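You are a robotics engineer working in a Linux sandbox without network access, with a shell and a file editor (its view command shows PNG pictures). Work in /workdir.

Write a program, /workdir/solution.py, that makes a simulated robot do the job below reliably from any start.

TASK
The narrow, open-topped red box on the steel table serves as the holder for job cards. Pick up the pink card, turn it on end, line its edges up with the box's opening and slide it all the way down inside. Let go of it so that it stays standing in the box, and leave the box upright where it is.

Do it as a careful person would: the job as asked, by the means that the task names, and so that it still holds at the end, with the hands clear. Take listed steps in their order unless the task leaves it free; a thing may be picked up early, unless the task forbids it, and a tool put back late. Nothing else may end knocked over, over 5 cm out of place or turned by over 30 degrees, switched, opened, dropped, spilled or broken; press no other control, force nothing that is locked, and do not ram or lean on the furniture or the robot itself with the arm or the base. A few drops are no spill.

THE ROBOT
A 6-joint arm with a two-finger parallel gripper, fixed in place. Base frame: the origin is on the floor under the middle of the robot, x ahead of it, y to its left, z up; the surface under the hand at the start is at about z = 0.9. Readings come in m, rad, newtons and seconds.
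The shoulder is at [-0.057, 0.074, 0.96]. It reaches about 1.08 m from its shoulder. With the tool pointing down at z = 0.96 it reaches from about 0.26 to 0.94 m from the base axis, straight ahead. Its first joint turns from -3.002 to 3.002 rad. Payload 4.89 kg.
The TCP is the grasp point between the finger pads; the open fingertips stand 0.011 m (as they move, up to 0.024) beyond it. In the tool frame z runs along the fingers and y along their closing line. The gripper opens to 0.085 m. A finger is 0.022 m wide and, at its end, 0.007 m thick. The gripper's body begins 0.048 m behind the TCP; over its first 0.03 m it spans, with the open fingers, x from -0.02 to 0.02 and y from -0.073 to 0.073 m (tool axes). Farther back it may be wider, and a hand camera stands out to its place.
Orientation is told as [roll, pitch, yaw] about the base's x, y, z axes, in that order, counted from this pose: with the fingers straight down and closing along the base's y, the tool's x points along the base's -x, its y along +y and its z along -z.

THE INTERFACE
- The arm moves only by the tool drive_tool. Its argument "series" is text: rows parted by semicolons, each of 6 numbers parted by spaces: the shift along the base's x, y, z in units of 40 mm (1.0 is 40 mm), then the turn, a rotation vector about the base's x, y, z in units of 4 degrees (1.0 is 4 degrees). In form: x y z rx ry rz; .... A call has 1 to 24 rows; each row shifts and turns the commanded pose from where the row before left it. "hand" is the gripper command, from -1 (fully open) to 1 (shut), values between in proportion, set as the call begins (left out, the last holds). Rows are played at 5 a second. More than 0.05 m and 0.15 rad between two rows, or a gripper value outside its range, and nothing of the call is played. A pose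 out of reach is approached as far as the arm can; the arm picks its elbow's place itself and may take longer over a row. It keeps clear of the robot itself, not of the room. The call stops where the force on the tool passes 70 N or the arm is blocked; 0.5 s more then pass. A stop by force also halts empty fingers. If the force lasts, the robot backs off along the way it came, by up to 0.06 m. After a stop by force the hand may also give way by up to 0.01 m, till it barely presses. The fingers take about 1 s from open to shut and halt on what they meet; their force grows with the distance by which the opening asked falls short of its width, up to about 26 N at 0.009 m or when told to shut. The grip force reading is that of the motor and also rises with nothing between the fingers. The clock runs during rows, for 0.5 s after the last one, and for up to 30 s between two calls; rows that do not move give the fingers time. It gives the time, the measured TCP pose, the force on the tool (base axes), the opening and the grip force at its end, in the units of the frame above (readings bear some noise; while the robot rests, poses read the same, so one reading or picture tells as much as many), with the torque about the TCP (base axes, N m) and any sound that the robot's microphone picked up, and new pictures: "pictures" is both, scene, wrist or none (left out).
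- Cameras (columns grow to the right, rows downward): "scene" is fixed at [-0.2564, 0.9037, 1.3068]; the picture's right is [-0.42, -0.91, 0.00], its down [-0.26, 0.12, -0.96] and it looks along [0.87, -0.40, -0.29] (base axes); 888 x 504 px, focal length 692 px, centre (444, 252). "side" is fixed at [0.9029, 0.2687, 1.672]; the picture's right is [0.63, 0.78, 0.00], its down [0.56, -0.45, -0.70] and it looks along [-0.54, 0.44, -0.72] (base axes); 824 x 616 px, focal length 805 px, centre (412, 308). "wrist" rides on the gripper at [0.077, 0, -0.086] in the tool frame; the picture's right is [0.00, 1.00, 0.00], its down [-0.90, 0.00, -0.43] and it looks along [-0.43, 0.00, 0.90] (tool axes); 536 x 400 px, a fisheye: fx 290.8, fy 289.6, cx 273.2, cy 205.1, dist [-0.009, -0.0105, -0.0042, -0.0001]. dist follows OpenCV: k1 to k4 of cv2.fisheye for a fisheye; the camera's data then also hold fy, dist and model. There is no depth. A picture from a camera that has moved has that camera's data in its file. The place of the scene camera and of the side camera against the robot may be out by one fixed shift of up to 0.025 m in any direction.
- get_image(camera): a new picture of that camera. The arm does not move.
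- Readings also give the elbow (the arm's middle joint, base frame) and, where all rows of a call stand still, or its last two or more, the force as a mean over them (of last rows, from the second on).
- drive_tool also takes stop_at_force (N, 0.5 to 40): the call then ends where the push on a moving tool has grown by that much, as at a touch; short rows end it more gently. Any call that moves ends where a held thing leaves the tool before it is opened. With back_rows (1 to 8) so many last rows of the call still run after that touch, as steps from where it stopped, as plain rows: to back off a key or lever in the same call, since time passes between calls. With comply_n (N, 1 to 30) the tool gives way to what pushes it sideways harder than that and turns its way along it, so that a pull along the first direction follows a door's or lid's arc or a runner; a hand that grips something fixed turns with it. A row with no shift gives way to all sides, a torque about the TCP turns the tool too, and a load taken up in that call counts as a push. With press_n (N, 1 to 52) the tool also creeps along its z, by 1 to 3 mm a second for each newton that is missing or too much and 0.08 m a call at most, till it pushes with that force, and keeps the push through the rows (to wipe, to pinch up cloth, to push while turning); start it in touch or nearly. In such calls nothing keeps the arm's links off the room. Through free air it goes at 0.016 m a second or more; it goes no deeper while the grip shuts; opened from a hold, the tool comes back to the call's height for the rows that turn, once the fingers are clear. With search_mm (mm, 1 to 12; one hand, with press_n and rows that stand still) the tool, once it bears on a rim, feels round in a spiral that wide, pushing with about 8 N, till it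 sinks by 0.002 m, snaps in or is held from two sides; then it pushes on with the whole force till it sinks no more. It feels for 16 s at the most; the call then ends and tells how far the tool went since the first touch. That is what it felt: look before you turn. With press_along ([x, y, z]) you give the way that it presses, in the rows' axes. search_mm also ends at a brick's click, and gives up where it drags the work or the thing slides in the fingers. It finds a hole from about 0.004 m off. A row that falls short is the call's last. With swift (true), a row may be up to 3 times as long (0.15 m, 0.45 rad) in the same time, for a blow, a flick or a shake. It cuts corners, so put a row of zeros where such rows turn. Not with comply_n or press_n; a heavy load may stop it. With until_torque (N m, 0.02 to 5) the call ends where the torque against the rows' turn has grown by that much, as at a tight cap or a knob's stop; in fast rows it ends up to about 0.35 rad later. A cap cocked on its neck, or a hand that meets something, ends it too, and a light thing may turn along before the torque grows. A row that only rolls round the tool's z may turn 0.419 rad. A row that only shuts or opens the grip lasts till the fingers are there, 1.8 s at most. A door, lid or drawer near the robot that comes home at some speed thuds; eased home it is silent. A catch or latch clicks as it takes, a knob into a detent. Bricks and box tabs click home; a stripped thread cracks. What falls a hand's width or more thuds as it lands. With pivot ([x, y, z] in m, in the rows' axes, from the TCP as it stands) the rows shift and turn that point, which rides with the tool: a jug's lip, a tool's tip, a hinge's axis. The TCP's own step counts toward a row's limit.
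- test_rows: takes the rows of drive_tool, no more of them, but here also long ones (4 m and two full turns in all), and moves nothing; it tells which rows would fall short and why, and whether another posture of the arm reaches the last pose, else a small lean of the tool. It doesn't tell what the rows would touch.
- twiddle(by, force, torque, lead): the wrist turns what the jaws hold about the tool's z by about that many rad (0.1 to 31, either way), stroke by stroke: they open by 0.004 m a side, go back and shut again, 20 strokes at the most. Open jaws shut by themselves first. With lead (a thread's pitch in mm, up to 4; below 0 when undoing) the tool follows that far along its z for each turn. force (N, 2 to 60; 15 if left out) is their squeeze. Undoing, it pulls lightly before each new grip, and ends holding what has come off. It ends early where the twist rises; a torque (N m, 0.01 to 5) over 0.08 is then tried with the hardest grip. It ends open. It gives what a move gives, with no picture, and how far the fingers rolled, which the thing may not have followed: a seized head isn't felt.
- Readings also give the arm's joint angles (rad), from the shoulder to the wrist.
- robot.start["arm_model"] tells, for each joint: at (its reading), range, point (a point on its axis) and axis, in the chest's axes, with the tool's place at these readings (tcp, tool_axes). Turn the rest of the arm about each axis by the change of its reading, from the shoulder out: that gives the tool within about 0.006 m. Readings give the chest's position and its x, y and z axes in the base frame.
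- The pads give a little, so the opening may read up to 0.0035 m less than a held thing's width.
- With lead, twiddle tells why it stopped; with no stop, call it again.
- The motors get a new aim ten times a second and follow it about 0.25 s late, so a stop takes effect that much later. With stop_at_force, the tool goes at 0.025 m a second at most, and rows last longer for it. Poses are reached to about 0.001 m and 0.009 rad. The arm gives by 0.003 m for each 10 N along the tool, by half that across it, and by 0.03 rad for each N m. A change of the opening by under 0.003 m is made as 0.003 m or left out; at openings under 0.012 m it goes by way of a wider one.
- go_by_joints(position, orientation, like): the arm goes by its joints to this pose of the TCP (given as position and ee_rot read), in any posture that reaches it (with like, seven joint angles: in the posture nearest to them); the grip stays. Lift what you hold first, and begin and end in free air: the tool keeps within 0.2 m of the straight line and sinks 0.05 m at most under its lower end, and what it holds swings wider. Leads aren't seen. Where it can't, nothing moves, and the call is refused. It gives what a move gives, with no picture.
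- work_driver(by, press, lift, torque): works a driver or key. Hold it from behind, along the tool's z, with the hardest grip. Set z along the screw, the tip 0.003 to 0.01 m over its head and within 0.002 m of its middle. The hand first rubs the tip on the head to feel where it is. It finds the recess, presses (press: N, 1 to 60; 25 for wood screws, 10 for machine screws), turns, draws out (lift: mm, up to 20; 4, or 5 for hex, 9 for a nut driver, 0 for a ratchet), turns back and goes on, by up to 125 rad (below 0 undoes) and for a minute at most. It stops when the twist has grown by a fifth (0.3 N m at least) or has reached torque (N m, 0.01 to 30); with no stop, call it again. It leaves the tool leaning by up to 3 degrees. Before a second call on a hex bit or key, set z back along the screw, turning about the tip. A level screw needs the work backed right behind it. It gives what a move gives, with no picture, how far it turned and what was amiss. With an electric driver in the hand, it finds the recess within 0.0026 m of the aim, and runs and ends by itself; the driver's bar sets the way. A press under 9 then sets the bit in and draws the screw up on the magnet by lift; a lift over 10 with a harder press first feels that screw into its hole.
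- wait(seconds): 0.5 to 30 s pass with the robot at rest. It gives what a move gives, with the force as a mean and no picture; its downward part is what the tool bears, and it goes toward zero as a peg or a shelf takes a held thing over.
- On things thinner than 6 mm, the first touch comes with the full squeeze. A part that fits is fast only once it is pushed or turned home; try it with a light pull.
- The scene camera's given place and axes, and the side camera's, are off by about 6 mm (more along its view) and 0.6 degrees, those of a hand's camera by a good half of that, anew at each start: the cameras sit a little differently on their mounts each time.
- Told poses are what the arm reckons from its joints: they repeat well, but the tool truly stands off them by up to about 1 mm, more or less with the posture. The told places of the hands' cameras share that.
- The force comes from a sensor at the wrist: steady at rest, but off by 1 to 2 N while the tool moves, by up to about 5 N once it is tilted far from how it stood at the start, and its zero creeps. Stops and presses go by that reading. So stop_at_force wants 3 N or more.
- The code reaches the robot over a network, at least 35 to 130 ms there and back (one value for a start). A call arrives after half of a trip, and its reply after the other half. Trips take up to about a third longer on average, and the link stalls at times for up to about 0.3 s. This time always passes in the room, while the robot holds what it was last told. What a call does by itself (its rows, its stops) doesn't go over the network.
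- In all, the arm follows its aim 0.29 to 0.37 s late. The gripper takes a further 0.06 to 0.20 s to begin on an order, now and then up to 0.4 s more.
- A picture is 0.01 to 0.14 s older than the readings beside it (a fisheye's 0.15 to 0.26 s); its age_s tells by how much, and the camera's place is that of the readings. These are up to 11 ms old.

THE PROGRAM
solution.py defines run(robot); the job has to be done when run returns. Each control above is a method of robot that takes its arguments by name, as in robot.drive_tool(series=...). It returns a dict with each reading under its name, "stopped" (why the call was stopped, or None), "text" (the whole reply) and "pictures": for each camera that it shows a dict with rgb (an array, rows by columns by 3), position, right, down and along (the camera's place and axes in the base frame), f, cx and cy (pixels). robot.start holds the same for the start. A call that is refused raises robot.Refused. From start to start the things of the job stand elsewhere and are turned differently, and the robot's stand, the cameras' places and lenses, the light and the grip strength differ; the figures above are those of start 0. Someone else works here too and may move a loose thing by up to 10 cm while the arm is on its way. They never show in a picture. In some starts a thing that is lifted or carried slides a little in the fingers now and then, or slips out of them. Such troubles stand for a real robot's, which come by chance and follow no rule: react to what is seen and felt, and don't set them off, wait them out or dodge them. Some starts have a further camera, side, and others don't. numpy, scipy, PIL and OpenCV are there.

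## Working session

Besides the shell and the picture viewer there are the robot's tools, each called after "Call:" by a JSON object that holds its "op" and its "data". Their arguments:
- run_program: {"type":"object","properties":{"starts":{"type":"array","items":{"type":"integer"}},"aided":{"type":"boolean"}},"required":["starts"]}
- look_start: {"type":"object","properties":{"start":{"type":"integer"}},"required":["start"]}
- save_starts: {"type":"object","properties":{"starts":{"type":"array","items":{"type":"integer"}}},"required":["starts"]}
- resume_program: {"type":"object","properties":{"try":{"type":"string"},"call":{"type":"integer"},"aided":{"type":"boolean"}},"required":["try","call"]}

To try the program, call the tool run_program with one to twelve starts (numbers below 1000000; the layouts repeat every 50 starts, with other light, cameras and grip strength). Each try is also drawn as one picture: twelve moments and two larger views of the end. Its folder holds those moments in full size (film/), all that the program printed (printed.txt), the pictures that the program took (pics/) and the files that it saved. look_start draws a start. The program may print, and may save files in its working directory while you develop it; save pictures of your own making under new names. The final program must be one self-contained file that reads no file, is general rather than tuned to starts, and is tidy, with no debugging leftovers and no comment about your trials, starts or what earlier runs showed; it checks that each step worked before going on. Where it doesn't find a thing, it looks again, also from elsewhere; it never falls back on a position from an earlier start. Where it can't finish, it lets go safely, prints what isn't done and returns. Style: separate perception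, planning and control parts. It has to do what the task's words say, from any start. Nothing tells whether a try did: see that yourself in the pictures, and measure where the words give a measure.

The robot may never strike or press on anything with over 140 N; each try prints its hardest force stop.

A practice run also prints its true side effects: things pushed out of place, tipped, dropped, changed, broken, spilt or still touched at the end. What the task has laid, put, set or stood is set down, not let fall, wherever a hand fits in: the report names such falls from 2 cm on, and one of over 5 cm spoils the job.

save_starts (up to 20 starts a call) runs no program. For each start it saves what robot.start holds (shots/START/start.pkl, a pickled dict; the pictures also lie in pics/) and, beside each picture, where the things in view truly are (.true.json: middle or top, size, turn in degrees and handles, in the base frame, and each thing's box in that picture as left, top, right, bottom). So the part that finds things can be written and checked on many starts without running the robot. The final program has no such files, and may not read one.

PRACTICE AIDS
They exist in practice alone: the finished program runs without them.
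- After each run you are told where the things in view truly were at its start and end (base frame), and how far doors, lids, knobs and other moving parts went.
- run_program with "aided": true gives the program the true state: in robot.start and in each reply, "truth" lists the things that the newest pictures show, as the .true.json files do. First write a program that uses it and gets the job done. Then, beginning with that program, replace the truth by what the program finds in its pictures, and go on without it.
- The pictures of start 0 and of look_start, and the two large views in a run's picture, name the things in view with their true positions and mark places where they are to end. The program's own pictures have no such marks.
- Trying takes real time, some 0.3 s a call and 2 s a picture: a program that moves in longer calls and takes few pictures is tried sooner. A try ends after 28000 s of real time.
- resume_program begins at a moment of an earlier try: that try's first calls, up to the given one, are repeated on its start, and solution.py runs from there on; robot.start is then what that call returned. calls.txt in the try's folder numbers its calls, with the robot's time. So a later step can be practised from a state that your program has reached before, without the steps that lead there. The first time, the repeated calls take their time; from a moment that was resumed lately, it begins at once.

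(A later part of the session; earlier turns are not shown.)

```bash
cd /workdir; cat src/b_perception.py src/b2_perception.py
```

```text
# ======================================================================================
# Perception
# ======================================================================================

class View:
    """One picture with its camera model. For the wrist camera the hand is masked out."""

    def __init__(self, picture, shift=0.0, tool=None, opening=0.0):
        self.rgb = np.asarray(picture["rgb"], np.float32)
        axes = np.column_stack([picture["right"], picture["down"], picture["along"]])
        self.pose = Pose(np.asarray(picture["position"], float) + shift, axes)
        self.focal = np.array([picture["f"], picture.get("fy", picture["f"])])
        self.centre = np.array([picture["cx"], picture["cy"]]) - 0.5
        self.dist = picture.get("dist")
        self.usable = np.ones(self.rgb.shape[:2], np.float32)
        if tool is not None:
            self._mask_hand(tool, opening)

    def project(self, points):
        """Pixels of the points, and whether they lie in the lens's field."""
        local = self.pose.to_local(points)
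        radius = np.hypot(local[..., 0], local[..., 1]) + 1e-9
        angle = np.arctan2(radius, local[..., 2])
        if self.dist is None:
            bent = np.tan(np.minimum(angle, 1.4))
        else:
            bent = angle * np.polyval([*self.dist[::-1], 1.0], np.minimum(angle, 1.4) ** 2)
        return self.centre + self.focal * local[..., :2] * (bent / radius)[..., None], angle < 1.0

    def ray(self, pixel):
        """Direction of a pixel; the fisheye's small distortion is left out."""
        flat = (np.asarray(pixel, float) - self.centre) / self.focal
        radius = np.linalg.norm(flat) + 1e-9
        angle = np.arctan(radius) if self.dist is None else radius
        return self.pose.R @ np.append(flat / radius * np.sin(angle), np.cos(angle))

    def sample(self, points, image=None):
        """Values of the picture (or of a map made from it) at a 2-D array of points, and where
        they are seen."""
        pixels, in_field = self.project(points)
        pixels = pixels.astype(np.float32)
        values = cv2.remap(self.rgb if image is None else image, pixels, None, cv2.INTER_LINEAR)
        return values, in_field & (cv2.remap(self.usable, pixels, None, cv2.INTER_LINEAR) > 0.99)

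    def _mask_hand(self, tool, opening):
        inner, tip = opening / 2, fingertip_reach(opening)
        finger = lattice([-0.012, 0.012], [inner, inner + 0.016], [tip - 0.04, tip])
        linkage = np.vstack([
            lattice([-0.02, 0.02], [inner - 0.003, inner + 0.031], [tip - 0.042]),
            lattice([-0.02, 0.02], [0.005, 0.06], [-0.08])])
        palm = lattice([-0.025, 0.025], [0.0, 0.04], [-0.08, -0.05])
        for part, side in itertools.product((finger, linkage, palm), (1, -1)):
            pixels, _ = self.project(tool.to_base(part * [1, side, 1]))
            cv2.fillConvexPoly(self.usable, cv2.convexHull(pixels.astype(np.int32)), 0.0)
        self.usable = cv2.erode(self.usable, np.ones((7, 7), np.uint8))


class Patch(NamedTuple):
    """A square raster on the x-y plane of a pose; columns run along x and rows along y."""
    plane: Pose
    half: float
    cell: float

    @property
    def ticks(self):
        count = int(round(self.half / self.cell))
        return np.arange(-count, count + 1) * self.cell

    def points(self):
        x, y = np.meshgrid(self.ticks, self.ticks)
        return self.plane.to_base(np.stack([x, y, np.zeros_like(x)], -1))

    def read(self, raster, points):
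        """Values of the raster at the points; zero off the patch."""
        cells = (self.plane.to_local(points) - self.ticks[0]) / self.cell
        return ndimage.map_coordinates(raster, [cells[..., 1], cells[..., 0]], order=0)


class Sighting(NamedTuple):
    pose: Pose
    support: float      # share of the visible outline that the picture bears out
    visible: float      # share of the outline in view
    scale: float        # seen size over true size


def ramp(values, low, high):
    return np.clip((values - low) / (high - low), 0.0, 1.0)


def magenta(rgb):
    """Above zero for pink, about zero for grey, white and beige."""
    logs = np.log(rgb + 8.0)
    return logs[..., 0] + logs[..., 2] - 2 * logs[..., 1]


def is_pink(rgb):
    """Pink under any usual light, or burnt out to white."""
    red, green, blue = np.moveaxis(rgb, -1, 0)
    tinted = (magenta(rgb) > 0.05) & (red > 1.02 * green) & (blue > 0.88 * green)
    return (tinted & (red < 1.7 * green)) | (rgb.min(-1) > 240)


def redness(rgb):
    red, green, blue = np.moveaxis(rgb, -1, 0)
    strong = ramp((red - np.maximum(green, blue)) / (red + 15.0), 0.25, 0.5)
    not_orange = 1.0 - ramp((green - blue) / (red + 15.0), 0.16, 0.26)
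    return (strong * not_orange).astype(np.float32)


def strongest_falls(profiles, offsets):
    """For each profile, the offset at which it falls fastest, and by how much it falls there."""
    fall = -ndimage.gaussian_filter1d(profiles, 1.5, axis=1, order=1, mode="nearest")
    peak = np.clip(fall.argmax(1), 1, len(offsets) - 2)
    before, at, after = (fall[np.arange(len(fall)), peak + k] for k in (-1, 0, 1))
    between = 0.5 * (after - before) / np.maximum(2 * at - before - after, 1e-6)
    step = offsets[1] - offsets[0]
    return offsets[peak] + np.clip(between, -1, 1) * step, 4 * at


def robust_solve(matrix, target, weights, tolerance):
    """Damped least squares that gives outliers little say."""
    solution = np.zeros(matrix.shape[1])
    for width in (4, 2, 1, 1, 1):
        trust = weights / (1 + ((target - matrix @ solution) / (width * tolerance)) ** 2) ** 2
        normal = matrix.T @ (matrix * trust[:, None])
        normal += np.diag(1e-3 * np.diag(normal) + 1e-9)
        solution = np.linalg.solve(normal, matrix.T @ (trust * target))
    return solution


def fit_outline(view, pose, half, brightness, min_fall):
    """Slide, turn and scale a rectangle in its plane until it lies where brightness(colours)
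    falls off outwards."""
    spots, normals = [], []
    for axis, side in itertools.product((0, 1), (1, -1)):
        normal, along = side * np.eye(3)[axis], np.eye(3)[1 - axis]
        for offset in np.arange(-half[1 - axis] + 0.006, half[1 - axis] - 0.005, 0.004):
            spots.append(normal * half[axis] + along * offset)
            normals.append(normal)
    spots, normals = np.array(spots), np.array(normals)
    matrix = np.column_stack([normals[:, :2], np.cross(spots, normals)[:, 2],
                              (spots * normals).sum(1)])
    pixel = np.linalg.norm(pose.p - view.pose.p) / view.focal[0]
    tolerance, scale = max(0.0012, 1.5 * pixel), 1.0
    for reach in (0.010, 0.007, 0.004, 0.004):
        offsets = np.linspace(-1, 1, 25) * max(reach, 5 * pixel)
        colours, seen = view.sample(pose.to_base(
            scale * spots[:, None] + offsets[:, None] * normals[:, None]))
        seen = seen.all(1)
        places, falls = strongest_falls(brightness(colours), offsets)
        weights = seen * ramp(falls, 0.5 * min_fall, 2 * min_fall)
        step = robust_solve(matrix, places, weights, tolerance)
        pose = pose @ Pose.flat(*step[:3])
        scale = float(np.clip(scale + step[3], 0.8, 1.25))
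    agree = seen & (falls > min_fall) & (np.abs(places - matrix @ step) < 1.5 * tolerance)
    return Sighting(pose, agree.sum() / max(seen.sum(), 1), seen.mean(), scale)


def fit_card(view, guess):
    """Refine a guess of the card's pose; None if what is there isn't the card."""
    face = lattice(np.linspace(-0.05, 0.05, 11), np.linspace(-0.028, 0.028, 7), [0.0])[None]
    colours, seen = view.sample(guess.to_base(face))
    if seen.mean() < 0.3:
        return None
    colour = np.median(colours[seen], 0)

    def likeness(rgb):
        unlike = np.linalg.norm(rgb - colour, axis=-1) / np.linalg.norm(colour)
        return -np.hypot(unlike, 0.5 * np.minimum(np.abs(magenta(rgb) - magenta(colour)), 0.2))

    found = fit_outline(view, guess, CARD_HALF, likeness, 0.025)
    colours, seen = view.sample(found.pose.to_base(face))
    plain = (likeness(colours)[seen] > -0.25).mean() if seen.any() else 0.0
    good = is_pink(colour) and plain > 0.7 and found.support > 0.8 and found.visible > 0.4
    return found if good and abs(found.scale - 1) < 0.15 else None


def find_card(view, plane, radius, angles=np.arange(0, np.pi, np.pi / 24)):
    """Search the given plane around its origin for a plain, pale pink patch of the card's size."""
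    patch = Patch(plane, radius + 0.09, 0.004)
    colours, seen = view.sample(patch.points(), cv2.GaussianBlur(view.rgb, (0, 0), 0.8))
    if not seen.any():
        return None
    pale = np.log(colours[..., 1:].min(-1) + 20.0) + 2 * np.clip(magenta(colours), -0.05, 0.15)
    pale = np.where(seen, pale - np.percentile(pale[seen], 40), 0.0).astype(np.float32)

    def mean_over(image, region):
        return cv2.filter2D(image, -1, (region / region.sum()).astype(np.float32))

    kernel_points = Patch(Pose.flat(0, 0, 0), 0.09, patch.cell).points()
    scores = []
    for angle in angles:
        outside = (np.abs(kernel_points @ turn(UP, angle)) - CARD_HALF)[..., :2].max(-1)
        face, ring = outside < -0.002, (outside > 0.002) & (outside < 0.014)
        mean = mean_over(pale, face)
        spread = np.sqrt(np.maximum(mean_over(pale ** 2, face) - mean ** 2, 0.0))
        scores.append(mean - mean_over(pale, ring) - 0.5 * spread)
    best, best_angle = np.max(scores, 0), angles[np.argmax(scores, 0)]
    x, y = np.meshgrid(patch.ticks, patch.ticks)
    best *= cv2.blur((is_pink(colours) & seen).astype(np.float32), (17, 17)) ** 2
    best[np.hypot(x, y) > radius] = 0.0
    for _ in range(10):
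        at = np.unravel_index(best.argmax(), best.shape)
        if best[at] < 0.03:
            break
        found = fit_card(view, plane @ Pose.flat(x[at], y[at], best_angle[at]))
        if found:
            return found
        best[np.hypot(x - x[at], y - y[at]) < 0.03] = 0.0
    return None


def card_plane(point):
    """The plane of the upper face of a card that lies on the table."""
    return Pose.flat(point[0], point[1], 0.0, TABLE_Z + 2 * CARD_HALF[2])


def box_walls():
    """Points on the box's outer walls: places, normals, areas and how red the print is there."""
    places, normals, areas, reds = [], [], [], []
    heights = np.arange(0.005, RIM_HEIGHT, 0.0096)
    for axis, side, height in itertools.product((0, 1), (1, -1), heights):
        normal, along = side * np.eye(3)[axis], np.eye(3)[1 - axis]
        taper = ramp(height, 0.045, RIM_HEIGHT) * np.array([0.001, 0.005])
        half, count = BOX_HALF[:2] - taper, (6, 12)[axis]
        upper = height > 0.045
        for share in (np.arange(count) + 0.5) / count * 2 - 1:
            places.append(normal * half[axis] + along * share * half[1 - axis] + height * UP)
            normals.append(unit(normal + UP * upper * (0.03, 0.15)[axis]))
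            areas.append(0.0096 * 2 * half[1 - axis] / count)
            reds.append(1.0 if upper else (0.25, 0.65)[axis])
    return np.array(places), np.array(normals), np.array(areas), np.array(reds)


BOX_WALLS = box_walls()


def box_scores(view, red, guesses):
    """For rows of (x, y, yaw): how much red the box would explain, and how much it should."""
    places, normals, areas, reds = BOX_WALLS
    turns = Rotation.from_rotvec(np.outer(guesses[:, 2], UP)).as_matrix()
    origins = np.column_stack([guesses[:, :2], np.full(len(guesses), TABLE_Z)])
    points = np.einsum("gij,kj->gki", turns, places) + origins[:, None]
    to_camera = view.pose.p - points
    facing = (np.einsum("gij,kj->gki", turns, normals) * unit(to_camera)).sum(-1)
    values, seen = view.sample(points, red)
    weights = seen * areas * np.maximum(facing, 0) / (to_camera ** 2).sum(-1)
    return (weights * reds * (2 * values - reds)).sum(1), (weights * reds ** 2).sum(1)


def match_box(view, near, radius):
    """The box pose around a point that best explains the red in the picture, and how well."""
    red = cv2.GaussianBlur(redness(view.rgb), (0, 0), 1.0)
    span = np.arange(-radius, radius + 1e-6, 0.015)
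    guesses = lattice(span + near[0], span + near[1], np.arange(0, np.pi, np.pi / 12))
    leaders = guesses[np.argsort(-box_scores(view, red, guesses)[0])[:5]]
    for step in (0.006, 0.003, 0.003, 0.0015, 0.0015):
        moves = lattice(*[[-1, 0, 1]] * 3) * [step, step, 16 * step]
        guesses = leaders[:, None] + moves
        scores, expected = box_scores(view, red, guesses.reshape(-1, 3))
        leaders = guesses[np.arange(len(leaders)), scores.reshape(len(leaders), -1).argmax(1)]
    best = scores.argmax()
    quality = scores[best] / (expected[best] + 1e-4)
    return Pose.flat(*guesses.reshape(-1, 3)[best], TABLE_Z), quality


def spot_boxes(view, reach=1.25):
    """Rough poses of red things on the table that look like the box, with a quality each."""
    blobs = cv2.morphologyEx((redness(view.rgb) * view.usable > 0.5).astype(np.uint8),
                             cv2.MORPH_CLOSE, np.ones((7, 7), np.uint8))
    _, _, stats, middles = cv2.connectedComponentsWithStats(blobs)
    found = []
    for (_, _, width, height, area), middle in zip(stats[1:], middles[1:]):
        ray = view.ray(middle)
        distance = (TABLE_Z + 0.05 - view.pose.p[2]) / min(ray[2], -1e-3)
        place, pixel = view.pose.p + distance * ray, distance / view.focal[0]
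        sized = area * pixel ** 2 > 0.0007 and 0.05 < max(width, height) * pixel < 0.24
        if sized and np.hypot(*place[:2]) < reach:
            found.append(match_box(view, place, 0.075))
    return [(pose, quality) for pose, quality in found if quality > 0.35]


def find_box(view, near, radius):
    """The box's pose from a close view: its red walls give a guess, its pale rim the fit."""
    guess, quality = match_box(view, near, radius)
    rim = fit_outline(view, guess.shifted(RIM_HEIGHT * UP), RIM_HALF,
                      lambda rgb: np.log(rgb[..., 1] + 10.0), 0.08)
    good = quality > 0.3 and rim.support > 0.55 and rim.visible > 0.6 and abs(rim.scale - 1) < 0.06
    return rim.pose.shifted(-RIM_HEIGHT * UP) if good else None


def floor_look(rgb):
    """High for the bright beige floor, low for the dark steel top."""
    logs = np.log(rgb + 10.0)
    return 2.5 * logs[..., 1] - 1.5 * logs[..., 2]


def guess_edge(view, card):
    """The line between the card and the robot that best parts table from floor, or None."""
    patch = Patch(Pose.flat(*view.pose.p[:2], 0.0, TABLE_Z), 0.45, 0.005)
    points = patch.points()
    colours, seen = view.sample(points)
    from_card = (np.abs(card.to_local(points)) - CARD_HALF)[..., :2].max(-1)
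    seen &= from_card > 0.008
    if not (seen & (from_card < 0.1)).any():
        return None
    look = floor_look(colours)
    floor = ramp(look - np.percentile(look[seen & (from_card < 0.1)], 35), 0.3, 0.6)[seen]
    band, best = np.ones(8), (0.0, None)
    for yaw in np.radians(np.arange(-90, 91, 1.5)) + np.arctan2(card.p[1], card.p[0]):
        normal = np.array([np.cos(yaw), np.sin(yaw), 0.0])
        depths = np.arange(0.05, card.p @ normal + 0.01, patch.cell)
        if len(depths) == 0:
            continue
        bins = np.clip((points[seen] @ normal - 0.01) / patch.cell + 1, 0, 400).astype(int)
        area = np.convolve(np.bincount(bins, minlength=401)[1:], band, "valid")
        share = np.convolve(np.bincount(bins, floor, 401)[1:], band, "valid") / (area + 100)
        step = share[:len(depths)] - 1.5 * share[len(band):][:len(depths)]
        step *= area[len(band):][:len(depths)] > 200
        if step.max() > best[0]:
            best = step.max(), Pose.flat(*(normal * depths[step.argmax()])[:2], yaw, TABLE_Z)
    return best[1] if best[0] > 0.25 else None


def fit_edge(view, guess, card):
    """Refine the table's edge near the camera; None if the picture doesn't bear it out."""
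    edge = guess @ Pose.flat(0.0, guess.to_local(view.pose.p)[1], 0.0)
    along = np.arange(-0.3, 0.3, 0.004)
    matrix = np.column_stack([np.ones_like(along), -along])
    for reach in (0.03, 0.015, 0.007):
        offsets = np.linspace(-reach, reach, 31)
        points = edge.to_base(lattice(offsets, along, [0.0])).reshape(31, -1, 3).swapaxes(0, 1)
        colours, seen = view.sample(points)
        off_card = (np.abs(card.to_local(points)) - CARD_HALF)[..., :2].max(-1) > 0.006
        seen = (seen & off_card).all(1)
        places, falls = strongest_falls(floor_look(colours), offsets)
        step = robust_solve(matrix, places, seen * ramp(falls, 0.05, 0.3), 0.0015)
        edge = edge @ Pose.flat(step[0], 0.0, step[1])
    agree = seen & (falls > 0.1) & (np.abs(places - matrix @ step) < 0.002)
    return edge if agree.sum() * 0.004 > 0.15 else None


def wrist_camera_error(sightings):
    """The wrist camera's sideways error on its mount, from (view, card pose) pairs that show the
    resting card with the camera rolled differently."""
    rows, targets = [np.hstack([0.1 * np.eye(2), np.zeros((2, 2))])], [np.zeros(2)]
    for view, card in sightings:
        ray = card.p - view.pose.p
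        onto_table = np.eye(3) - np.outer(ray, UP) / ray[2]
        rows.append(np.hstack([-(onto_table @ view.pose.R)[:2, :2], np.eye(2)]))
        targets.append(card.p[:2])
    error = np.linalg.lstsq(np.vstack(rows), np.concatenate(targets), rcond=None)[0][:2]
    return np.append(error, 0.0)


def fixed_camera_shift(sightings):
    """The shift of a fixed camera, from pairs (direction in which it sees a thing, line from its
    told place to where the thing truly is)."""
    normal, target = 0.06 * np.eye(3), np.zeros(3)
    for seen, true in sightings:
        across = np.eye(3) - np.outer(unit(seen), unit(seen))
        normal += across
        target += across @ true
    return np.linalg.solve(normal, target)


class Clutter:
    """Where the table doesn't look bare: things that a sliding card should go round."""

    def __init__(self, views, card, edge):
        self.patch = Patch(Pose.flat(*card.p[:2], 0.0, TABLE_Z), 0.6, 0.002)
        self.map = np.zeros((len(self.patch.ticks),) * 2, np.float32)

    def at(self, points):
        return self.patch.read(self.map, points)
```

```bash
cd /workdir; cat src/c_planning.py
```

```text
# ======================================================================================
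# Planning
# ======================================================================================

SLIDE_OPENING = 0.048
APPROACH_OPENING = 0.018    # narrow, so that a finger can't pass under the table's top
RELEASE_OPENING = 0.045
PRESS_OFFSET = 0.02         # the fingertips press this far in from the card's middle
MIDDLE_INSIDE = 0.016       # the overhanging card's middle stays this far on the table
GRIP_DEPTH = 0.0125         # the TCP lies this far from the card's end
GRIP_LIFT = 0.0015          # the jaws meet this far above the lying card's middle
TRAVEL_MARGIN = 0.035


class Arm:
    """Kinematics of the six joints, with the elbow up and the wrist unflipped."""

    def __init__(self, start):
        model = start["arm_model"]
        moving = [k for k, axis in enumerate(model["axis"]) if np.any(axis)]
        point, axis = np.array(model["point"])[moving], np.array(model["axis"])[moving]
        self.moving = moving
        self.limits = np.array(model["range"])[moving]
        self.base = np.array(start["chest position"]) + point[0]
        self.upper = np.linalg.norm(np.cross(point[2] - point[1], axis[1]))
        self.fore = np.linalg.norm(np.cross(point[3] - point[2], axis[1]))
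        self.upper_aside, self.fore_aside, self.wrist_aside = (point[[1, 2, 4]] - point[0]) @ axis[1]
        self.wrist = (point[4] - point[5]) @ axis[4]
        self.hand = (np.array(model["tcp"]) - point[4]) @ axis[5]

    def forward(self, joints):
        """For rows of joint angles: TCP places, tool axes, and links as (from, to, radius)."""
        q = np.atleast_2d(joints).T[..., None]
        ahead = np.cos(q[0]) * [1, 0, 0] + np.sin(q[0]) * [0, 1, 0]
        left = np.cross(UP, ahead)
        elbow = self.base + self.upper * (np.sin(q[1]) * ahead + np.cos(q[1]) * UP)
        cuff = elbow + self.fore * (np.sin(q[1] + q[2]) * ahead + np.cos(q[1] + q[2]) * UP)
        pitch = q[1] + q[2] - q[3]
        link = np.cos(pitch) * ahead - np.sin(pitch) * UP
        knee = cuff + self.wrist_aside * left
        z = np.cos(q[4]) * left + np.sin(q[4]) * np.cross(left, link)
        x = -np.cos(q[5]) * link - np.sin(q[5]) * np.cross(z, link)
        base = np.broadcast_to(self.base, ahead.shape)
        links = [(base - 0.2 * UP, base + 0.02 * UP, 0.08),
                 (base, base + (self.upper_aside + 0.02) * left, 0.065),
                 (base + self.upper_aside * left, elbow + self.upper_aside * left, 0.06),
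                 (elbow + self.fore_aside * left, cuff + self.fore_aside * left, 0.045),
                 (cuff - 0.02 * left, cuff + 0.03 * left, 0.045),
                 (knee - 0.03 * link, knee + self.wrist * link, 0.05)]
        return knee + self.wrist * link + self.hand * z, np.stack([x, np.cross(z, x), z], -1), links

    def pose(self, joints):
        places, axes, _ = self.forward(joints)
        return Pose(places[0], axes[0])

    def solve(self, pose):
        """Joint angles for a pose, away from the joints' ends and the singularities, or None."""
        x, _, z = pose.R.T
        wrist = pose.p - self.hand * z - self.base
        radius = np.hypot(*wrist[:2])
        if radius < 2 * self.wrist_aside:
            return None
        q0 = np.arctan2(wrist[1], wrist[0]) - np.arcsin(self.wrist_aside / radius)
        ahead, left, _ = turn(UP, q0).T
        q4 = np.arccos(np.clip(z @ left, -1, 1))
        pitch = np.arctan2(-z @ ahead, -z[2])
        link = np.cos(pitch) * ahead - np.sin(pitch) * UP
        q5 = np.arctan2(np.cross(x, link) @ z, -link @ x)
        cuff = wrist - self.wrist * link
        out, up = cuff @ ahead, cuff[2]
        bend = (out ** 2 + up ** 2 - self.upper ** 2 - self.fore ** 2) / (2 * self.upper * self.fore)
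        q2 = np.arccos(np.clip(bend, -1, 1))
        q1 = np.arctan2(out, up) - np.arctan2(self.fore * np.sin(q2), self.upper + self.fore * bend)
        q3 = wrap(q1 + q2 - pitch - self.limits[3].mean()) + self.limits[3].mean()
        joints = np.array([q0, q1, q2, q3, q4, q5])
        inside = (np.abs(joints - self.limits.mean(1)) < np.ptp(self.limits, axis=1) / 2 - 0.08).all()
        return joints if inside and q1 > -0.1 and q2 > 0.22 and 0.3 < q4 < 2.8 else None

    def solve_path(self, poses):
        """Joint angles for poses that the arm can follow without a jump, or None."""
        path = []
        for pose in poses:
            joints = self.solve(pose)
            if joints is None or (path and np.abs(joints - path[-1]).max() > 2.0):
                return None
            path.append(joints)


def hand_spheres(opening):
    """The hand, its camera and the last link as rows of (x, y, z, radius) in the tool frame."""
    tip = fingertip_reach(opening)
    finger = [(x, opening / 2 + 0.004, tip - 0.005, 0.005) for x in (-0.007, 0.007)]
    finger += [(0, opening / 2 + 0.006, tip - 0.02, 0.012),
               (0, opening / 2 + 0.012, tip - 0.045, 0.02),
               (0, 0.03 + 0.3 * opening, -0.052, 0.02)]
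    body = [(0, 0, -0.085, 0.04), (0, 0, -0.12, 0.042), (0, 0, -0.16, 0.045), (0, 0, -0.2, 0.045),
            (0, 0, -0.26, 0.05), (0.085, 0, -0.1, 0.024), (0.055, 0, -0.115, 0.015)]
    return np.vstack([finger, np.array(finger) * [1, -1, 1, 1], body])


def block_distance(points, pose, half):
    outside = np.abs(pose.to_local(points)) - half
    return np.linalg.norm(np.maximum(outside, 0), axis=-1) + np.minimum(outside.max(-1), 0)


def segment_distance(points, start, end):
    """Distances from points (n, k, 3) to the segments (n, 3)."""
    span, offset = (end - start)[:, None], points - start[:, None]
    share = np.clip((offset * span).sum(-1) / (span ** 2).sum(-1), 0, 1)
    return np.linalg.norm(offset - share[..., None] * span, axis=-1)


class Space(NamedTuple):
    """The arm among the known things. 'grip' is the held card's pose in the tool frame, 'card'
    that of the free card; what is None isn't there or isn't known yet."""
    arm: Arm
    opening: float
    edge: Pose = None
    box: Pose = None
    card: Pose = None
    grip: Pose = None

    def table_distance(self, points):
        above = points[..., 2] - TABLE_Z
        if self.edge is None:
            return above
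        outside = -self.edge.to_local(points)[..., 0]
        corner = np.hypot(np.maximum(above, 0), np.maximum(outside, 0))
        return corner + np.minimum(np.maximum(above, outside), 0)

    def clearance(self, joints, table=True):
        """For rows of joint angles, the room to the things around; -1 if the arm meets itself."""
        places, axes, links = self.arm.forward(joints)
        spheres = hand_spheres(self.opening)
        if self.grip is not None:
            face = lattice(np.linspace(-1, 1, 5), [-1, 0, 1], [0]) * CARD_HALF
            spheres = np.vstack([spheres, np.column_stack([self.grip.to_base(face),
                                                           np.full(len(face), 0.003)])])
        points = np.einsum("nij,kj->nki", axes, spheres[:, :3]) + places[:, None]
        radii = spheres[:, 3]
        own = np.min([(segment_distance(points, start, end) - radii).min(1) - radius
                      for start, end, radius in links[:-1]], 0)
        stand = block_distance(points, Pose(self.arm.base - 0.6 * UP, np.eye(3)), [0.2, 0.2, 0.45])
        for start, end, radius in links[3:]:
            shares = np.linspace(0, 1, 5)[:, None]
            points = np.hstack([points, start[:, None] + shares * (end - start)[:, None]])
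            radii = np.append(radii, np.full(5, radius))
        room = self.table_distance(points) if table else np.ones(points.shape[:2])
        if self.box is not None:
            room = np.minimum(room, block_distance(points, self.box.shifted(BOX_HALF[2] * UP), BOX_HALF))
        if self.card is not None:
            room = np.minimum(room, block_distance(points, self.card, CARD_HALF))
        free = (own > 0.018) & (stand.min(1) > 0.05)
        return np.where(free, (room - radii).min(1), -1.0)

    def follow(self, poses, margin, table=True):
        """Joint angles for the poses if all are in reach and clear by the margin, else None."""
        path = self.arm.solve_path(poses)
        return path if path is not None and self.clearance(path, table).min() >= margin else None


def joint_distance(a, b):
    return np.linalg.norm((a - b) * [1.5, 1.5, 1.2, 1.0, 1.0, 0.5], axis=-1)


def subdivide(waypoints, step=0.1):
    pieces = [np.linspace(a, b, int(np.abs(b - a).sum() / step) + 2)[1:]
              for a, b in zip(waypoints, waypoints[1:])]
    return np.vstack(pieces)


def plan_routes(space, start, goal):
    """Clear joint paths from start to goal, the best first. A held card is kept low and over the
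    table where that can be done."""
    arm = space.arm
    inward = np.zeros(3) if space.edge is None else space.edge.R[:, 0]
    shifts = [height * UP + depth * inward for height in (0.05, 0.1, 0.18) for depth in (0.0, 0.08)]

    def near(joints):
        raised = (arm.solve(arm.pose(joints).shifted(shift)) for shift in shifts)
        return [joints] + [q for q in raised if q is not None and np.abs(q - joints).max() < 1.0]

    direct = [[start, a, b, goal] for a in near(start) for b in near(goal)]
    noise = np.random.default_rng(0).normal(size=(150, 6)) * [0.3, 0.3, 0.3, 0.5, 0.4, 0.3]
    middles = np.clip((start + goal) / 2 + noise, [-2.5, 0, 0.4, 0, 0.5, -2.9], [2.5, 1.2, 2.4, 3.2, 2.6, 2.9])
    detours = [[start, a, middle, b, goal] for middle, a, b in
               zip(middles, itertools.cycle(near(start)), itertools.cycle(near(goal)[::-1]))]
    for candidates in (direct, detours):
        rated = []
        for waypoints in candidates:
            path = subdivide(waypoints)
            room = space.clearance(path)
            places, axes, _ = arm.forward(path)
            needed = np.minimum.reduce([
                np.full(len(path), TRAVEL_MARGIN),
                room[0] - 0.003 + 0.2 * np.linalg.norm(places - places[0], axis=1),
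                room[-1] - 0.003 + 0.2 * np.linalg.norm(places - places[-1], axis=1)])
            if (room < needed).any() or room[5:].min(initial=0) < 0:
                continue
            cost = joint_distance(path[1:], path[:-1]).sum()
            if space.grip is not None and space.edge is not None:
                depth, _, height = space.edge.to_local(places + axes @ space.grip.p).T
                cost += 40 * np.maximum(0.08 - depth, 0).mean() + 4 * height.mean()
            rated.append((cost, path))
        yield from (path for _, path in sorted(rated, key=lambda entry: entry[0]))


def plan_look(space, mount, target, distance, tilts, start, roll_towards=None):
    """Joint angles that point the wrist camera at the target from the given distance, leaning by
    one of the tilts from straight down; the picture's top may be asked to face a direction."""
    options = []
    for rank, tilt in enumerate(tilts):
        for azimuth in np.arange(0, 2 * np.pi, np.pi / 4) if tilt else [0.0]:
            lean = turn([np.cos(azimuth), np.sin(azimuth), 0.0], tilt)
            for roll in np.arange(0, 2 * np.pi, np.pi / 8):
                axes = lean @ turn(UP, roll) @ np.diag([1.0, -1.0, -1.0])
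                aim = axes[:, 2] - 0.12 * axes[:, 1]
                joints = space.arm.solve(Pose(target - distance * aim, axes) @ mount.inverse())
                if joints is not None:
                    askew = 0.0 if roll_towards is None else 1.0 + axes[:, 1] @ roll_towards
                    options.append((joint_distance(joints, start) + 1.5 * rank + 6 * askew
                                    + strain(joints), joints))
    options = np.array([joints for _, joints in sorted(options, key=lambda entry: entry[0])])
    return options[space.clearance(options) >= TRAVEL_MARGIN] if len(options) else []


def strain(joints):
    """A cost that grows as the elbow straightens or the wrist nears a singularity."""
    joints = np.atleast_2d(joints)
    return (4 * np.maximum(0.7 - joints[:, 2], 0)
            + 4 * np.maximum(np.abs(joints[:, 4] - np.pi / 2) - 0.9, 0)).max()


def grip_for(slant, depth=GRIP_DEPTH):
    """The card's pose in the tool frame when its end is gripped with the fingers slanting across
    it. Its x points to the free end; with that end down, the hand's camera is on top."""
    along = np.array([-np.sin(slant), 0.0, np.cos(slant)])
    across = np.array([np.cos(slant), 0.0, np.sin(slant)])
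    return Pose((CARD_HALF[0] - depth) * along + 0.008 * across,
                np.column_stack([along, across, np.cross(along, across)]))


class Insertion(NamedTuple):
    cost: float
    poses: list         # tool poses from over the opening down to the box's floor
    retreat: list
    card: Pose          # where the card is at the last of the poses
    joints: np.ndarray


# Ways into the box: the card's lean at the rim and at the floor, and how far its lower end then
# stands from the middle towards the wall that it leans to. More lean gives more reach.
LEANS = [(0.12, 0.12, 0.009), (0.28, 0.21, 0.005), (0.45, 0.28, 0.001), (0.55, 0.36, -0.005)]


def card_in_box(box, heading, side, lean, shift, height):
    """The pose of the card with the middle of its lower end at a shift (along, towards 'side')
    from the box's middle and a height over the table."""
    along = turn(UP, heading) @ box.R[:, 0]
    wall = side * box.R[:, 1]
    up = np.cos(lean) * UP + np.sin(lean) * unit(wall - (wall @ along) * along)
    foot = box.p + shift[0] * box.R[:, 0] + shift[1] * wall + height * UP
    return Pose(foot + CARD_HALF[0] * up, np.column_stack([-up, along, np.cross(along, up)]))


def plan_insertion(space, box, grip):
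    """The way into the box that leaves the card most upright and the arm most at ease, or None."""
    options = []
    for flip, side, (rank, (first, last, aside)), shift, skew in itertools.product(
            (0, np.pi), (1, -1), enumerate(LEANS), (0.0, 0.012, -0.012), (0.0, 0.15, -0.15)):
        aside -= CARD_HALF[1] * abs(skew)
        stages = [(first, 0.0, RIM_HEIGHT + 0.03), (first, 0.0, RIM_HEIGHT),
                  ((first + 3 * last) / 4, aside / 2, RIM_HEIGHT / 2), (last, aside, FLOOR_HEIGHT)]
        options.append((1.2 * rank + 60 * abs(shift) + 20 * abs(skew), flip + skew, side, shift, stages))
    best, to_tool = None, grip.inverse()
    for cost, heading, side, shift, stages in sorted(options, key=lambda entry: entry[0]):
        if best is not None and cost >= best.cost:
            break
        cards = [card_in_box(box, heading, side, lean, (shift, aside), height)
                 for lean, aside, height in stages]
        poses = [card @ to_tool for card in cards]
        joints = space._replace(box=box, card=None, grip=None, opening=0.0).follow(poses, 0.003)
        if joints is None:
            continue
        back = poses[-1].shifted(-0.05 * poses[-1].R[:, 2])
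        retreat = [back, back.shifted(0.04 * UP - 0.03 * unit((back.p - space.arm.base) * [1, 1, 0]))]
        opened = space._replace(box=box, card=None, grip=None, opening=RELEASE_OPENING)
        if opened.follow([poses[-1], *retreat], 0.0) is None:
            continue
        wrist = poses[-1].p - space.arm.hand * poses[-1].R[:, 2]
        beyond = (wrist - box.p) @ space.edge.R[:, 0]
        cost += strain(joints) + 10 * max(beyond, 0.0)
        if best is None or cost < best.cost:
            best = Insertion(cost, poses, retreat, cards[-1], joints)
    return best


class Pick(NamedTuple):
    cost: float
    card: Pose          # lying over the edge, its x pointing in over the table
    slant: float
    side: int


def gripped_pose(card, side, grip):
    """The tool pose that holds the lying card with this grip, coming from one side or the other."""
    face = Pose(card.p + GRIP_LIFT * UP, card.R @ np.diag([1.0, side, side]))
    return face @ grip.inverse()


def edge_waypoints(edge, tool):
    """From a gripping pose at the edge: the pose before it, the one above that, and the lift."""
    before = tool.shifted(-0.035 * tool.R[:, 2] - 0.025 * edge.R[:, 0])
    return before, before.shifted(0.07 * UP), tool.shifted(0.075 * UP)


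def rate_grasp(space, card, side, grip):
    """The strain of taking the overhanging card in this way; None if it can't be done."""
    tool = gripped_pose(card, side, grip)
    before, above, lifted = edge_waypoints(space.edge, tool)
    joints = space._replace(opening=APPROACH_OPENING, card=None, grip=None).follow(
        [above, before, tool, lifted], 0.006)
    if joints is None or space._replace(card=None, grip=grip).clearance(joints, False).min() < 0.015:
        return None
    return strain(joints)


def plan_picks(space, card):
    """Places at the edge and grips that suit both the taking and the box, the best first."""
    edge, here = space.edge, space.edge.to_local(card.p)[1]
    picks = []
    for slant in np.radians([30, 42, 52, 62, 70]):
        grip = grip_for(slant)
        insertion = plan_insertion(space, space.box, grip)
        if insertion is None:
            continue
        for side, skew, shift in itertools.product(
                (1, -1), np.radians([0, -12, 12, 22]), np.arange(-0.48, 0.481, 0.04)):
            if not 0.6 < slant + skew < 1.36:
                continue
            target = edge @ Pose.flat(MIDDLE_INSIDE, here + shift, side * skew, CARD_HALF[2])
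            leeway = [target @ Pose.flat(0.0, 0.012 * k, 0.05 * k) for k in (0, -1, 1)]
            strains = list(itertools.takewhile(
                lambda value: value is not None,
                (rate_grasp(space, pose, side, grip) for pose in leeway)))
            if len(strains) == len(leeway):
                cost = (insertion.cost + strains[0] + 2.5 * abs(shift) + 2 * abs(skew)
                        + abs(slant - 0.85))
                picks.append(Pick(cost, target, slant, side))
    return sorted(picks, key=lambda pick: pick.cost)


class Slide(NamedTuple):
    cost: float
    hold: Pose          # the pressing tool in the card's frame
    cards: list         # the card's poses from where it lies to the edge


def pressing_pose(quarter_turns):
    height = CARD_HALF[2] + fingertip_reach(SLIDE_OPENING)
    return Pose(np.array([PRESS_OFFSET, 0.0, height]), turn(UP, quarter_turns * np.pi / 2) @ TOOL_DOWN)


def sweep(poses, step=0.02):
    """The poses with more put in between, about a step apart."""
    dense = [poses[0]]
    for a, b in zip(poses, poses[1:]):
        count = int(max(np.linalg.norm(b.p - a.p), 0.08 * np.linalg.norm(a.turn_to(b))) / step) + 1
        dense += [a.towards(b, k / count) for k in range(1, count + 1)]
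    return dense


def plan_slide(space, clutter, card, target):
    """A way to slide the card to the target, clear of the box and round other things, or None."""
    edge = space.edge
    face = lattice(np.linspace(-1, 1, 9), np.linspace(-1, 1, 6), [0]) * (CARD_HALF + 0.01)
    ways = []
    for start in (card, card @ Pose.flat(0, 0, np.pi)):
        depth, along, _ = edge.to_local(start.p)
        goal_along = edge.to_local(target.p)[1]
        if depth < 0.05 and start.R[:, 0] @ target.R[:, 0] > 0.95 and abs(goal_along - along) < 0.05:
            ways.append((0.0, [start, target]))
        for lane, aside, early in itertools.product(
                (0.06, 0.1, 0.16, 0.24), (0.0, 0.07, -0.07, 0.14, -0.14), (False, True)):
            def at(d, s, like):
                return Pose(edge.to_base([d, s, CARD_HALF[2]]), like.R)
            first = target if early else start
            cards = [start, at(max(depth, lane), along + aside, start), at(lane, along + aside, first),
                     at(lane, goal_along, target), target]
            turning = abs(wrap(target.yaw - start.yaw))
            length = sum(np.linalg.norm(b.p - a.p) for a, b in zip(cards, cards[1:]))
            ways.append((2 * length + 0.5 * turning + 2 * lane + 0.1 * early, cards))
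    rated = []
    for cost, cards in ways:
        points = np.array([pose.to_base(face) for pose in sweep(cards)])
        room = block_distance(points, space.box, BOX_HALF).min(1)
        if room.min() >= min(0.012, room[0] - 0.002):
            rated.append((cost + 30 * clutter.at(points).mean(1).sum(), cards))
    bare = space._replace(opening=SLIDE_OPENING, card=None, grip=None)
    tips = lattice([-0.011, 0.011], [-0.031, 0.031], [0.0])
    for cost, cards in sorted(rated, key=lambda entry: entry[0]):
        for quarter_turns in (0, 2, 1, 3):
            hold = pressing_pose(quarter_turns)
            tools = [pose @ hold for pose in sweep(cards, 0.03)]
            borne = min(edge.to_local(tool.to_base(tips))[:, 0].min() for tool in tools) > 0.004
            ends = [tools[0].shifted(0.06 * UP), *tools, tools[-1].shifted(0.06 * UP)]
            if borne and bare.follow(ends, 0.008, table=False) is not None:
                return Slide(cost, hold, cards)
    return None


def shows_card(view, arm, joints, grip):
    """How squarely a fixed camera sees the held card's face: 0 if it is hidden or out of view."""
    places, axes, links = arm.forward(joints)
    tool = Pose(places[0], axes[0])
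    card = tool @ grip
    corners = card.to_base(lattice([-1, 1], [-1, 1], [0]) * (CARD_HALF + 0.035))
    pixels, in_field = view.project(corners)
    if not (in_field.all() and (pixels > 0).all() and (pixels < view.rgb.shape[1::-1]).all()):
        return 0.0
    sight = np.linspace(card.p, view.pose.p, 40)[None]
    for start, end, radius in links:
        if segment_distance(sight, start, end).min() < radius + 0.05:
            return 0.0
    return abs(card.R[:, 2] @ unit(view.pose.p - card.p))


def plan_showing(space, view, start, goal):
    """Joint angles, on the way from start to goal, that show the held card to a fixed camera."""
    first, last = (space.arm.pose(joints) @ space.grip for joints in (start, goal))
    inward, options = space.edge.R[:, 0], []
    for share, depth, height, yaw in itertools.product(
            (0.2, 0.5, 0.8), (-0.08, 0.0, 0.08, 0.16), (0.12, 0.19), np.arange(0, 2 * np.pi, np.pi / 8)):
        place = first.p + share * (last.p - first.p) + depth * inward
        across = turn(UP, yaw)[:, 0]
        card = Pose(np.array([*place[:2], TABLE_Z + height]),
                    np.column_stack([-UP, across, np.cross(across, UP)]))
        joints = space.arm.solve(card @ space.grip.inverse())
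        if joints is None or space.edge.to_local(card.p)[0] < 0.1:
            continue
        facing = shows_card(view, space.arm, joints, space.grip)
        if facing > 0.6:
            options.append((joint_distance(joints, start) + joint_distance(joints, goal)
                            + strain(joints) - 2 * facing, joints))
    options = np.array([joints for _, joints in sorted(options, key=lambda entry: entry[0])])
    return options[space.clearance(options) >= TRAVEL_MARGIN] if len(options) else []
```

```bash
cd /workdir; for f in dev/u.py dev/show.py dev/base.py dev/kin.py dev/t_start.py dev/t_plan.py; do echo "#### $f"; cat $f; done
```

```text
#### dev/u.py
import numpy as np, cv2, json, pickle, glob
np.set_printoptions(precision=4,suppress=True,linewidth=160)
def load(png):
    d=json.load(open(png[:-4]+'.json')); d={k:(np.array(v) if isinstance(v,list) else v) for k,v in d.items()}
    d['rgb']=cv2.imread(png)[:,:,::-1].copy(); return d
def project(p,X):
    R=np.array([p['right'],p['down'],p['along']]); c=(np.asarray(X)-p['position'])@R.T
    if 'dist' in p:
        r=np.hypot(c[...,0],c[...,1])+1e-12; t=np.arctan2(r,c[...,2]); k=p['dist']
        td=t*(1+k[0]*t**2+k[1]*t**4+k[2]*t**6+k[3]*t**8); td=np.where(t>1.3,9,td)
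        return np.stack([p['cx']+p['f']*td*c[...,0]/r,p['cy']+p['fy']*td*c[...,1]/r],-1)
    z=np.where(c[...,2]>0.01,c[...,2],1e-6)
    return np.stack([p['cx']+p['f']*c[...,0]/z,p['cy']+p['f']*c[...,1]/z],-1)
def ortho(p,o,ex,ey,nx,ny):
    i,j=np.meshgrid(np.arange(nx)-(nx-1)/2,np.arange(ny)-(ny-1)/2)
    X=np.asarray(o)+i[...,None]*np.asarray(ex)+j[...,None]*np.asarray(ey)
    uv=project(p,X).astype(np.float32)
    return cv2.remap(p['rgb'],uv[...,0],uv[...,1],cv2.INTER_LINEAR)
def truth(s):
    T={}
    for f in glob.glob(f'/workdir/shots/{s}/pics/*.true.json'):
        for t in json.load(open(f))['things']: T[t['name']]=t
    return T
def start(s): return pickle.load(open(f'/workdir/shots/{s}/start.pkl','rb'))
def grid(ims,cols):
    H=max(i.shape[0] for i in ims);W=max(i.shape[1] for i in ims)
    rows=(len(ims)+cols-1)//cols
    S=np.zeros((rows*H,cols*W,3),np.uint8)
    for k,im in enumerate(ims): S[k//cols*H:k//cols*H+im.shape[0],k%cols*W:k%cols*W+im.shape[1]]=im
    return S
def save(path,rgb): cv2.imwrite(path,rgb[:,:,::-1])
#### dev/show.py
import sys,glob,cv2,numpy as np
sys.path.insert(0,'/workdir/dev')
from u import *
d,cam=sys.argv[1],sys.argv[2]; sc=float(sys.argv[3]) if len(sys.argv)>3 else 1; cols=int(sys.argv[4]) if len(sys.argv)>4 else 3
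f=sorted(glob.glob(f'/workdir/runs/{d}*/pics/*{cam}.png'))
if len(sys.argv)>5: f=eval('f['+sys.argv[5]+']')
ims=[]
for x in f:
    im=cv2.resize(cv2.imread(x)[:,:,::-1],None,fx=sc,fy=sc,interpolation=cv2.INTER_AREA if sc<1 else cv2.INTER_CUBIC).copy()
    cv2.putText(im,x.split('/')[-3][:3]+':'+x.split('/')[-1][:3],(30,20),0,0.6,(255,255,0),2); ims.append(im)
save('/tmp/a.png',grid(ims,cols))
#### dev/base.py
import numpy as np, pickle
from scipy.spatial.transform import Rotation as Rot
np.set_printoptions(precision=4,suppress=True,linewidth=160)
R0=np.diag([-1.,1,-1])
def rz(a): return Rot.from_rotvec([0,0,a]).as_matrix()
class A:
    def __init__(s,robot): s.r=robot; s.upd(robot.start)
    def upd(s,r):
        s.last=r; s.p=np.array(r['position']); s.R=Rot.from_euler('xyz',r['ee_rot']).as_matrix()@R0; return r
    def show(s,tag):
        r=s.last; print(tag,'t',r['time_s'],r['position'],r['ee_rot'],'F',r['ft_force'],r.get('mean force'),'M',r['moment'],'w',r['gripper_width'],r['gripper_force'],r['stopped'],'q',r['joint angles'])
    def card(s,cam='wrist'):
        r=s.r.get_image(camera=cam)
        c=[t for t in r['truth'] if t['name']=='job card']
        print('   card',c); return c[0] if c else None
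    def go(s,p,R,like=None):
        kw={} if like is None else {'like':list(map(float,like))}
        return s.upd(s.r.go_by_joints(position=list(map(float,p)),orientation=list(map(float,Rot.from_matrix(R@R0).as_euler('xyz'))),**kw))
    def rows(s,dp,dr,step=0.03,astep=0.1,still=0):
        n=int(max(1,np.ceil(np.linalg.norm(dp)/step),np.ceil(np.linalg.norm(dr)/astep))); n=min(n,24-still)
        row=' '.join('%.5f'%v for v in np.r_[np.array(dp)/n/0.04,np.degrees(dr)/n/4])
        return ';'.join([row]*n+['0 0 0 0 0 0']*still)
    def rel(s,dp,dr=(0,0,0),step=0.03,astep=0.1,still=0,**kw):
        return s.upd(s.r.drive_tool(series=s.rows(dp,dr,step,astep,still),**kw))
    def to(s,p,R=None,**kw):
        dr=np.zeros(3) if R is None else Rot.from_matrix(R@s.R.T).as_rotvec()
        return s.rel(np.array(p)-s.p,dr,**kw)
#### dev/kin.py
import numpy as np
from scipy.spatial.transform import Rotation as Rot
UP=np.array([0,0,1.])
LIM=np.array([[-2.96706, 2.96706], [-1.65806, 1.95477], [0.03491, 2.86234], [-1.15192, 4.76475], [-2.96706, 2.96706], [-3.05433, 3.05433]])
B=np.array([0.06,0,0.96]); L1,L2,D4,D5,D6=0.425,0.392,0.134,0.1,0.242
def ik(p,R,flip=1):
    w=p-D6*R[:,2]-B; r=np.hypot(w[0],w[1])
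    if r<=D4: return None
    q1=np.arctan2(w[1],w[0])-np.arcsin(D4/r)
    er=np.array([np.cos(q1),np.sin(q1),0]); el=np.array([-er[1],er[0],0])
    z=R[:,2]; q5=flip*np.arccos(np.clip(z@el,-1,1)); s=np.sin(q5)
    if abs(s)<1e-6: return None
    pit=np.arctan2(-z@er/s,-z[2]/s); d=np.cos(pit)*er-np.sin(pit)*UP
    q6=np.arctan2(np.cross(-d,R[:,0])@z,-d@R[:,0])
    a,b=(w-D5*d)@er,(w-D5*d)[2]
    c=(a*a+b*b-L1**2-L2**2)/(2*L1*L2)
    if abs(c)>1: return None
    q3=np.arccos(c); q2=np.arctan2(a,b)-np.arctan2(L2*np.sin(q3),L1+L2*c)
    q4=(q2+q3-pit-LIM[3,0])%(2*np.pi)+LIM[3,0]
    return np.array([q1,q2,q3,q4,q5,q6])
def fk(q):
    er=np.array([np.cos(q[0]),np.sin(q[0]),0]); el=np.array([-er[1],er[0],0])
    pit=q[1]+q[2]-q[3]; d=np.cos(pit)*er-np.sin(pit)*UP
    w=B+L1*(np.sin(q[1])*er+np.cos(q[1])*UP)+L2*(np.sin(q[1]+q[2])*er+np.cos(q[1]+q[2])*UP)+D4*el+D5*d
    z=np.cos(q[4])*el+np.sin(q[4])*np.cross(el,d)
    x=-d*np.cos(q[5])+np.cross(z,-d)*np.sin(q[5])
    return w+D6*z,np.c_[x,np.cross(z,x),z]
def follow(a,qs,**kw):
    q=np.array(a.last['joint angles'])[[0,1,3,4,5,6]]; rows=[]; p,R=a.p,a.R
    for t in qs:
        n=int(np.ceil(np.abs(t-q).sum()/0.14))
        for k in range(1,n+1):
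            p2,R2=fk(q+(t-q)*k/n)
            rows.append(' '.join('%.5f'%v for v in np.r_[(p2-p)/0.04,np.degrees(Rot.from_matrix(R2@R.T).as_rotvec())/4])); p,R=p2,R2
        q=t
    for i in range(0,len(rows),24): a.upd(a.r.drive_tool(series=';'.join(rows[i:i+24]),**kw))
#### dev/t_start.py
import sys,time; sys.path.insert(0,'/workdir/dev')
from u import *
exec(open('/workdir/src/a_geometry.py').read()+open('/workdir/src/b_perception.py').read())
def tool(d): return Pose(np.array(d['position']),Rotation.from_euler('xyz',d['ee_rot']).as_matrix()@TOOL_DOWN)
for s in range(30):
    d=start(s); T=truth(s); c=T['job card']; b=T.get('tea box'); line='%2d'%s; t0=time.time()
    for cam in ('scene','side','wrist'):
        v=View(d['pictures'][cam],0.0,tool(d) if cam=='wrist' else None,d['gripper_width'])
        f=find_card(v,card_plane([0.5,0.25]),0.8)
        line+=' | '+('card %4.0f %4.0f %4.1f s%.2f k%.2f'%(*(1000*(f.pose.p-c['centre'])[:2]),np.degrees(wrap(f.pose.yaw-np.radians(c['yaw']),np.pi)),f.support,f.scale) if f else 'card none                     ')
        bs=spot_boxes(v)
        for P,q in bs:
            line+=' box %4.0f %4.0f %3.0f q%.2f'%(*(1000*(P.p-b.get('top',b.get('centre')))[:2]),np.degrees(wrap(P.yaw-np.radians(b['yaw']),np.pi)),q) if b else ' box @%.2f %.2f q%.2f'%(*P.p[:2],q)
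    print(line,'%.1fs'%(time.time()-t0))
#### dev/t_plan.py
import sys,time; sys.path.insert(0,'/workdir/dev')
from u import *
exec(''.join(open('/workdir/src/'+f).read() for f in ('a_geometry.py','b_perception.py','b2_perception.py','c_planning.py')))
d=start(0); arm=Arm(d); print(vars(arm))
q=np.array(d['joint angles'])[arm.moving]; print(arm.pose(q).p, arm.solve(arm.pose(q)), q)
for w in (0.085,0.038):
  for q6 in (0,0.8,1.57,2.3):
    out=[]
    for q4 in (-0.2,0,0.15,0.3,0.45,0.6,0.8,1.0,1.3,1.6,2.0,2.5,3.0):
        Q=np.array([[1,0.4,1.2,q4,q5,q6] for q5 in np.arange(1.3,2.97,0.01)]); c=Space(arm,w).clearance(Q,False)
        out.append('%.2f'%Q[np.argmax(c<0),4] if (c<0).any() else 'free')
    print(w,q6,*out)
```

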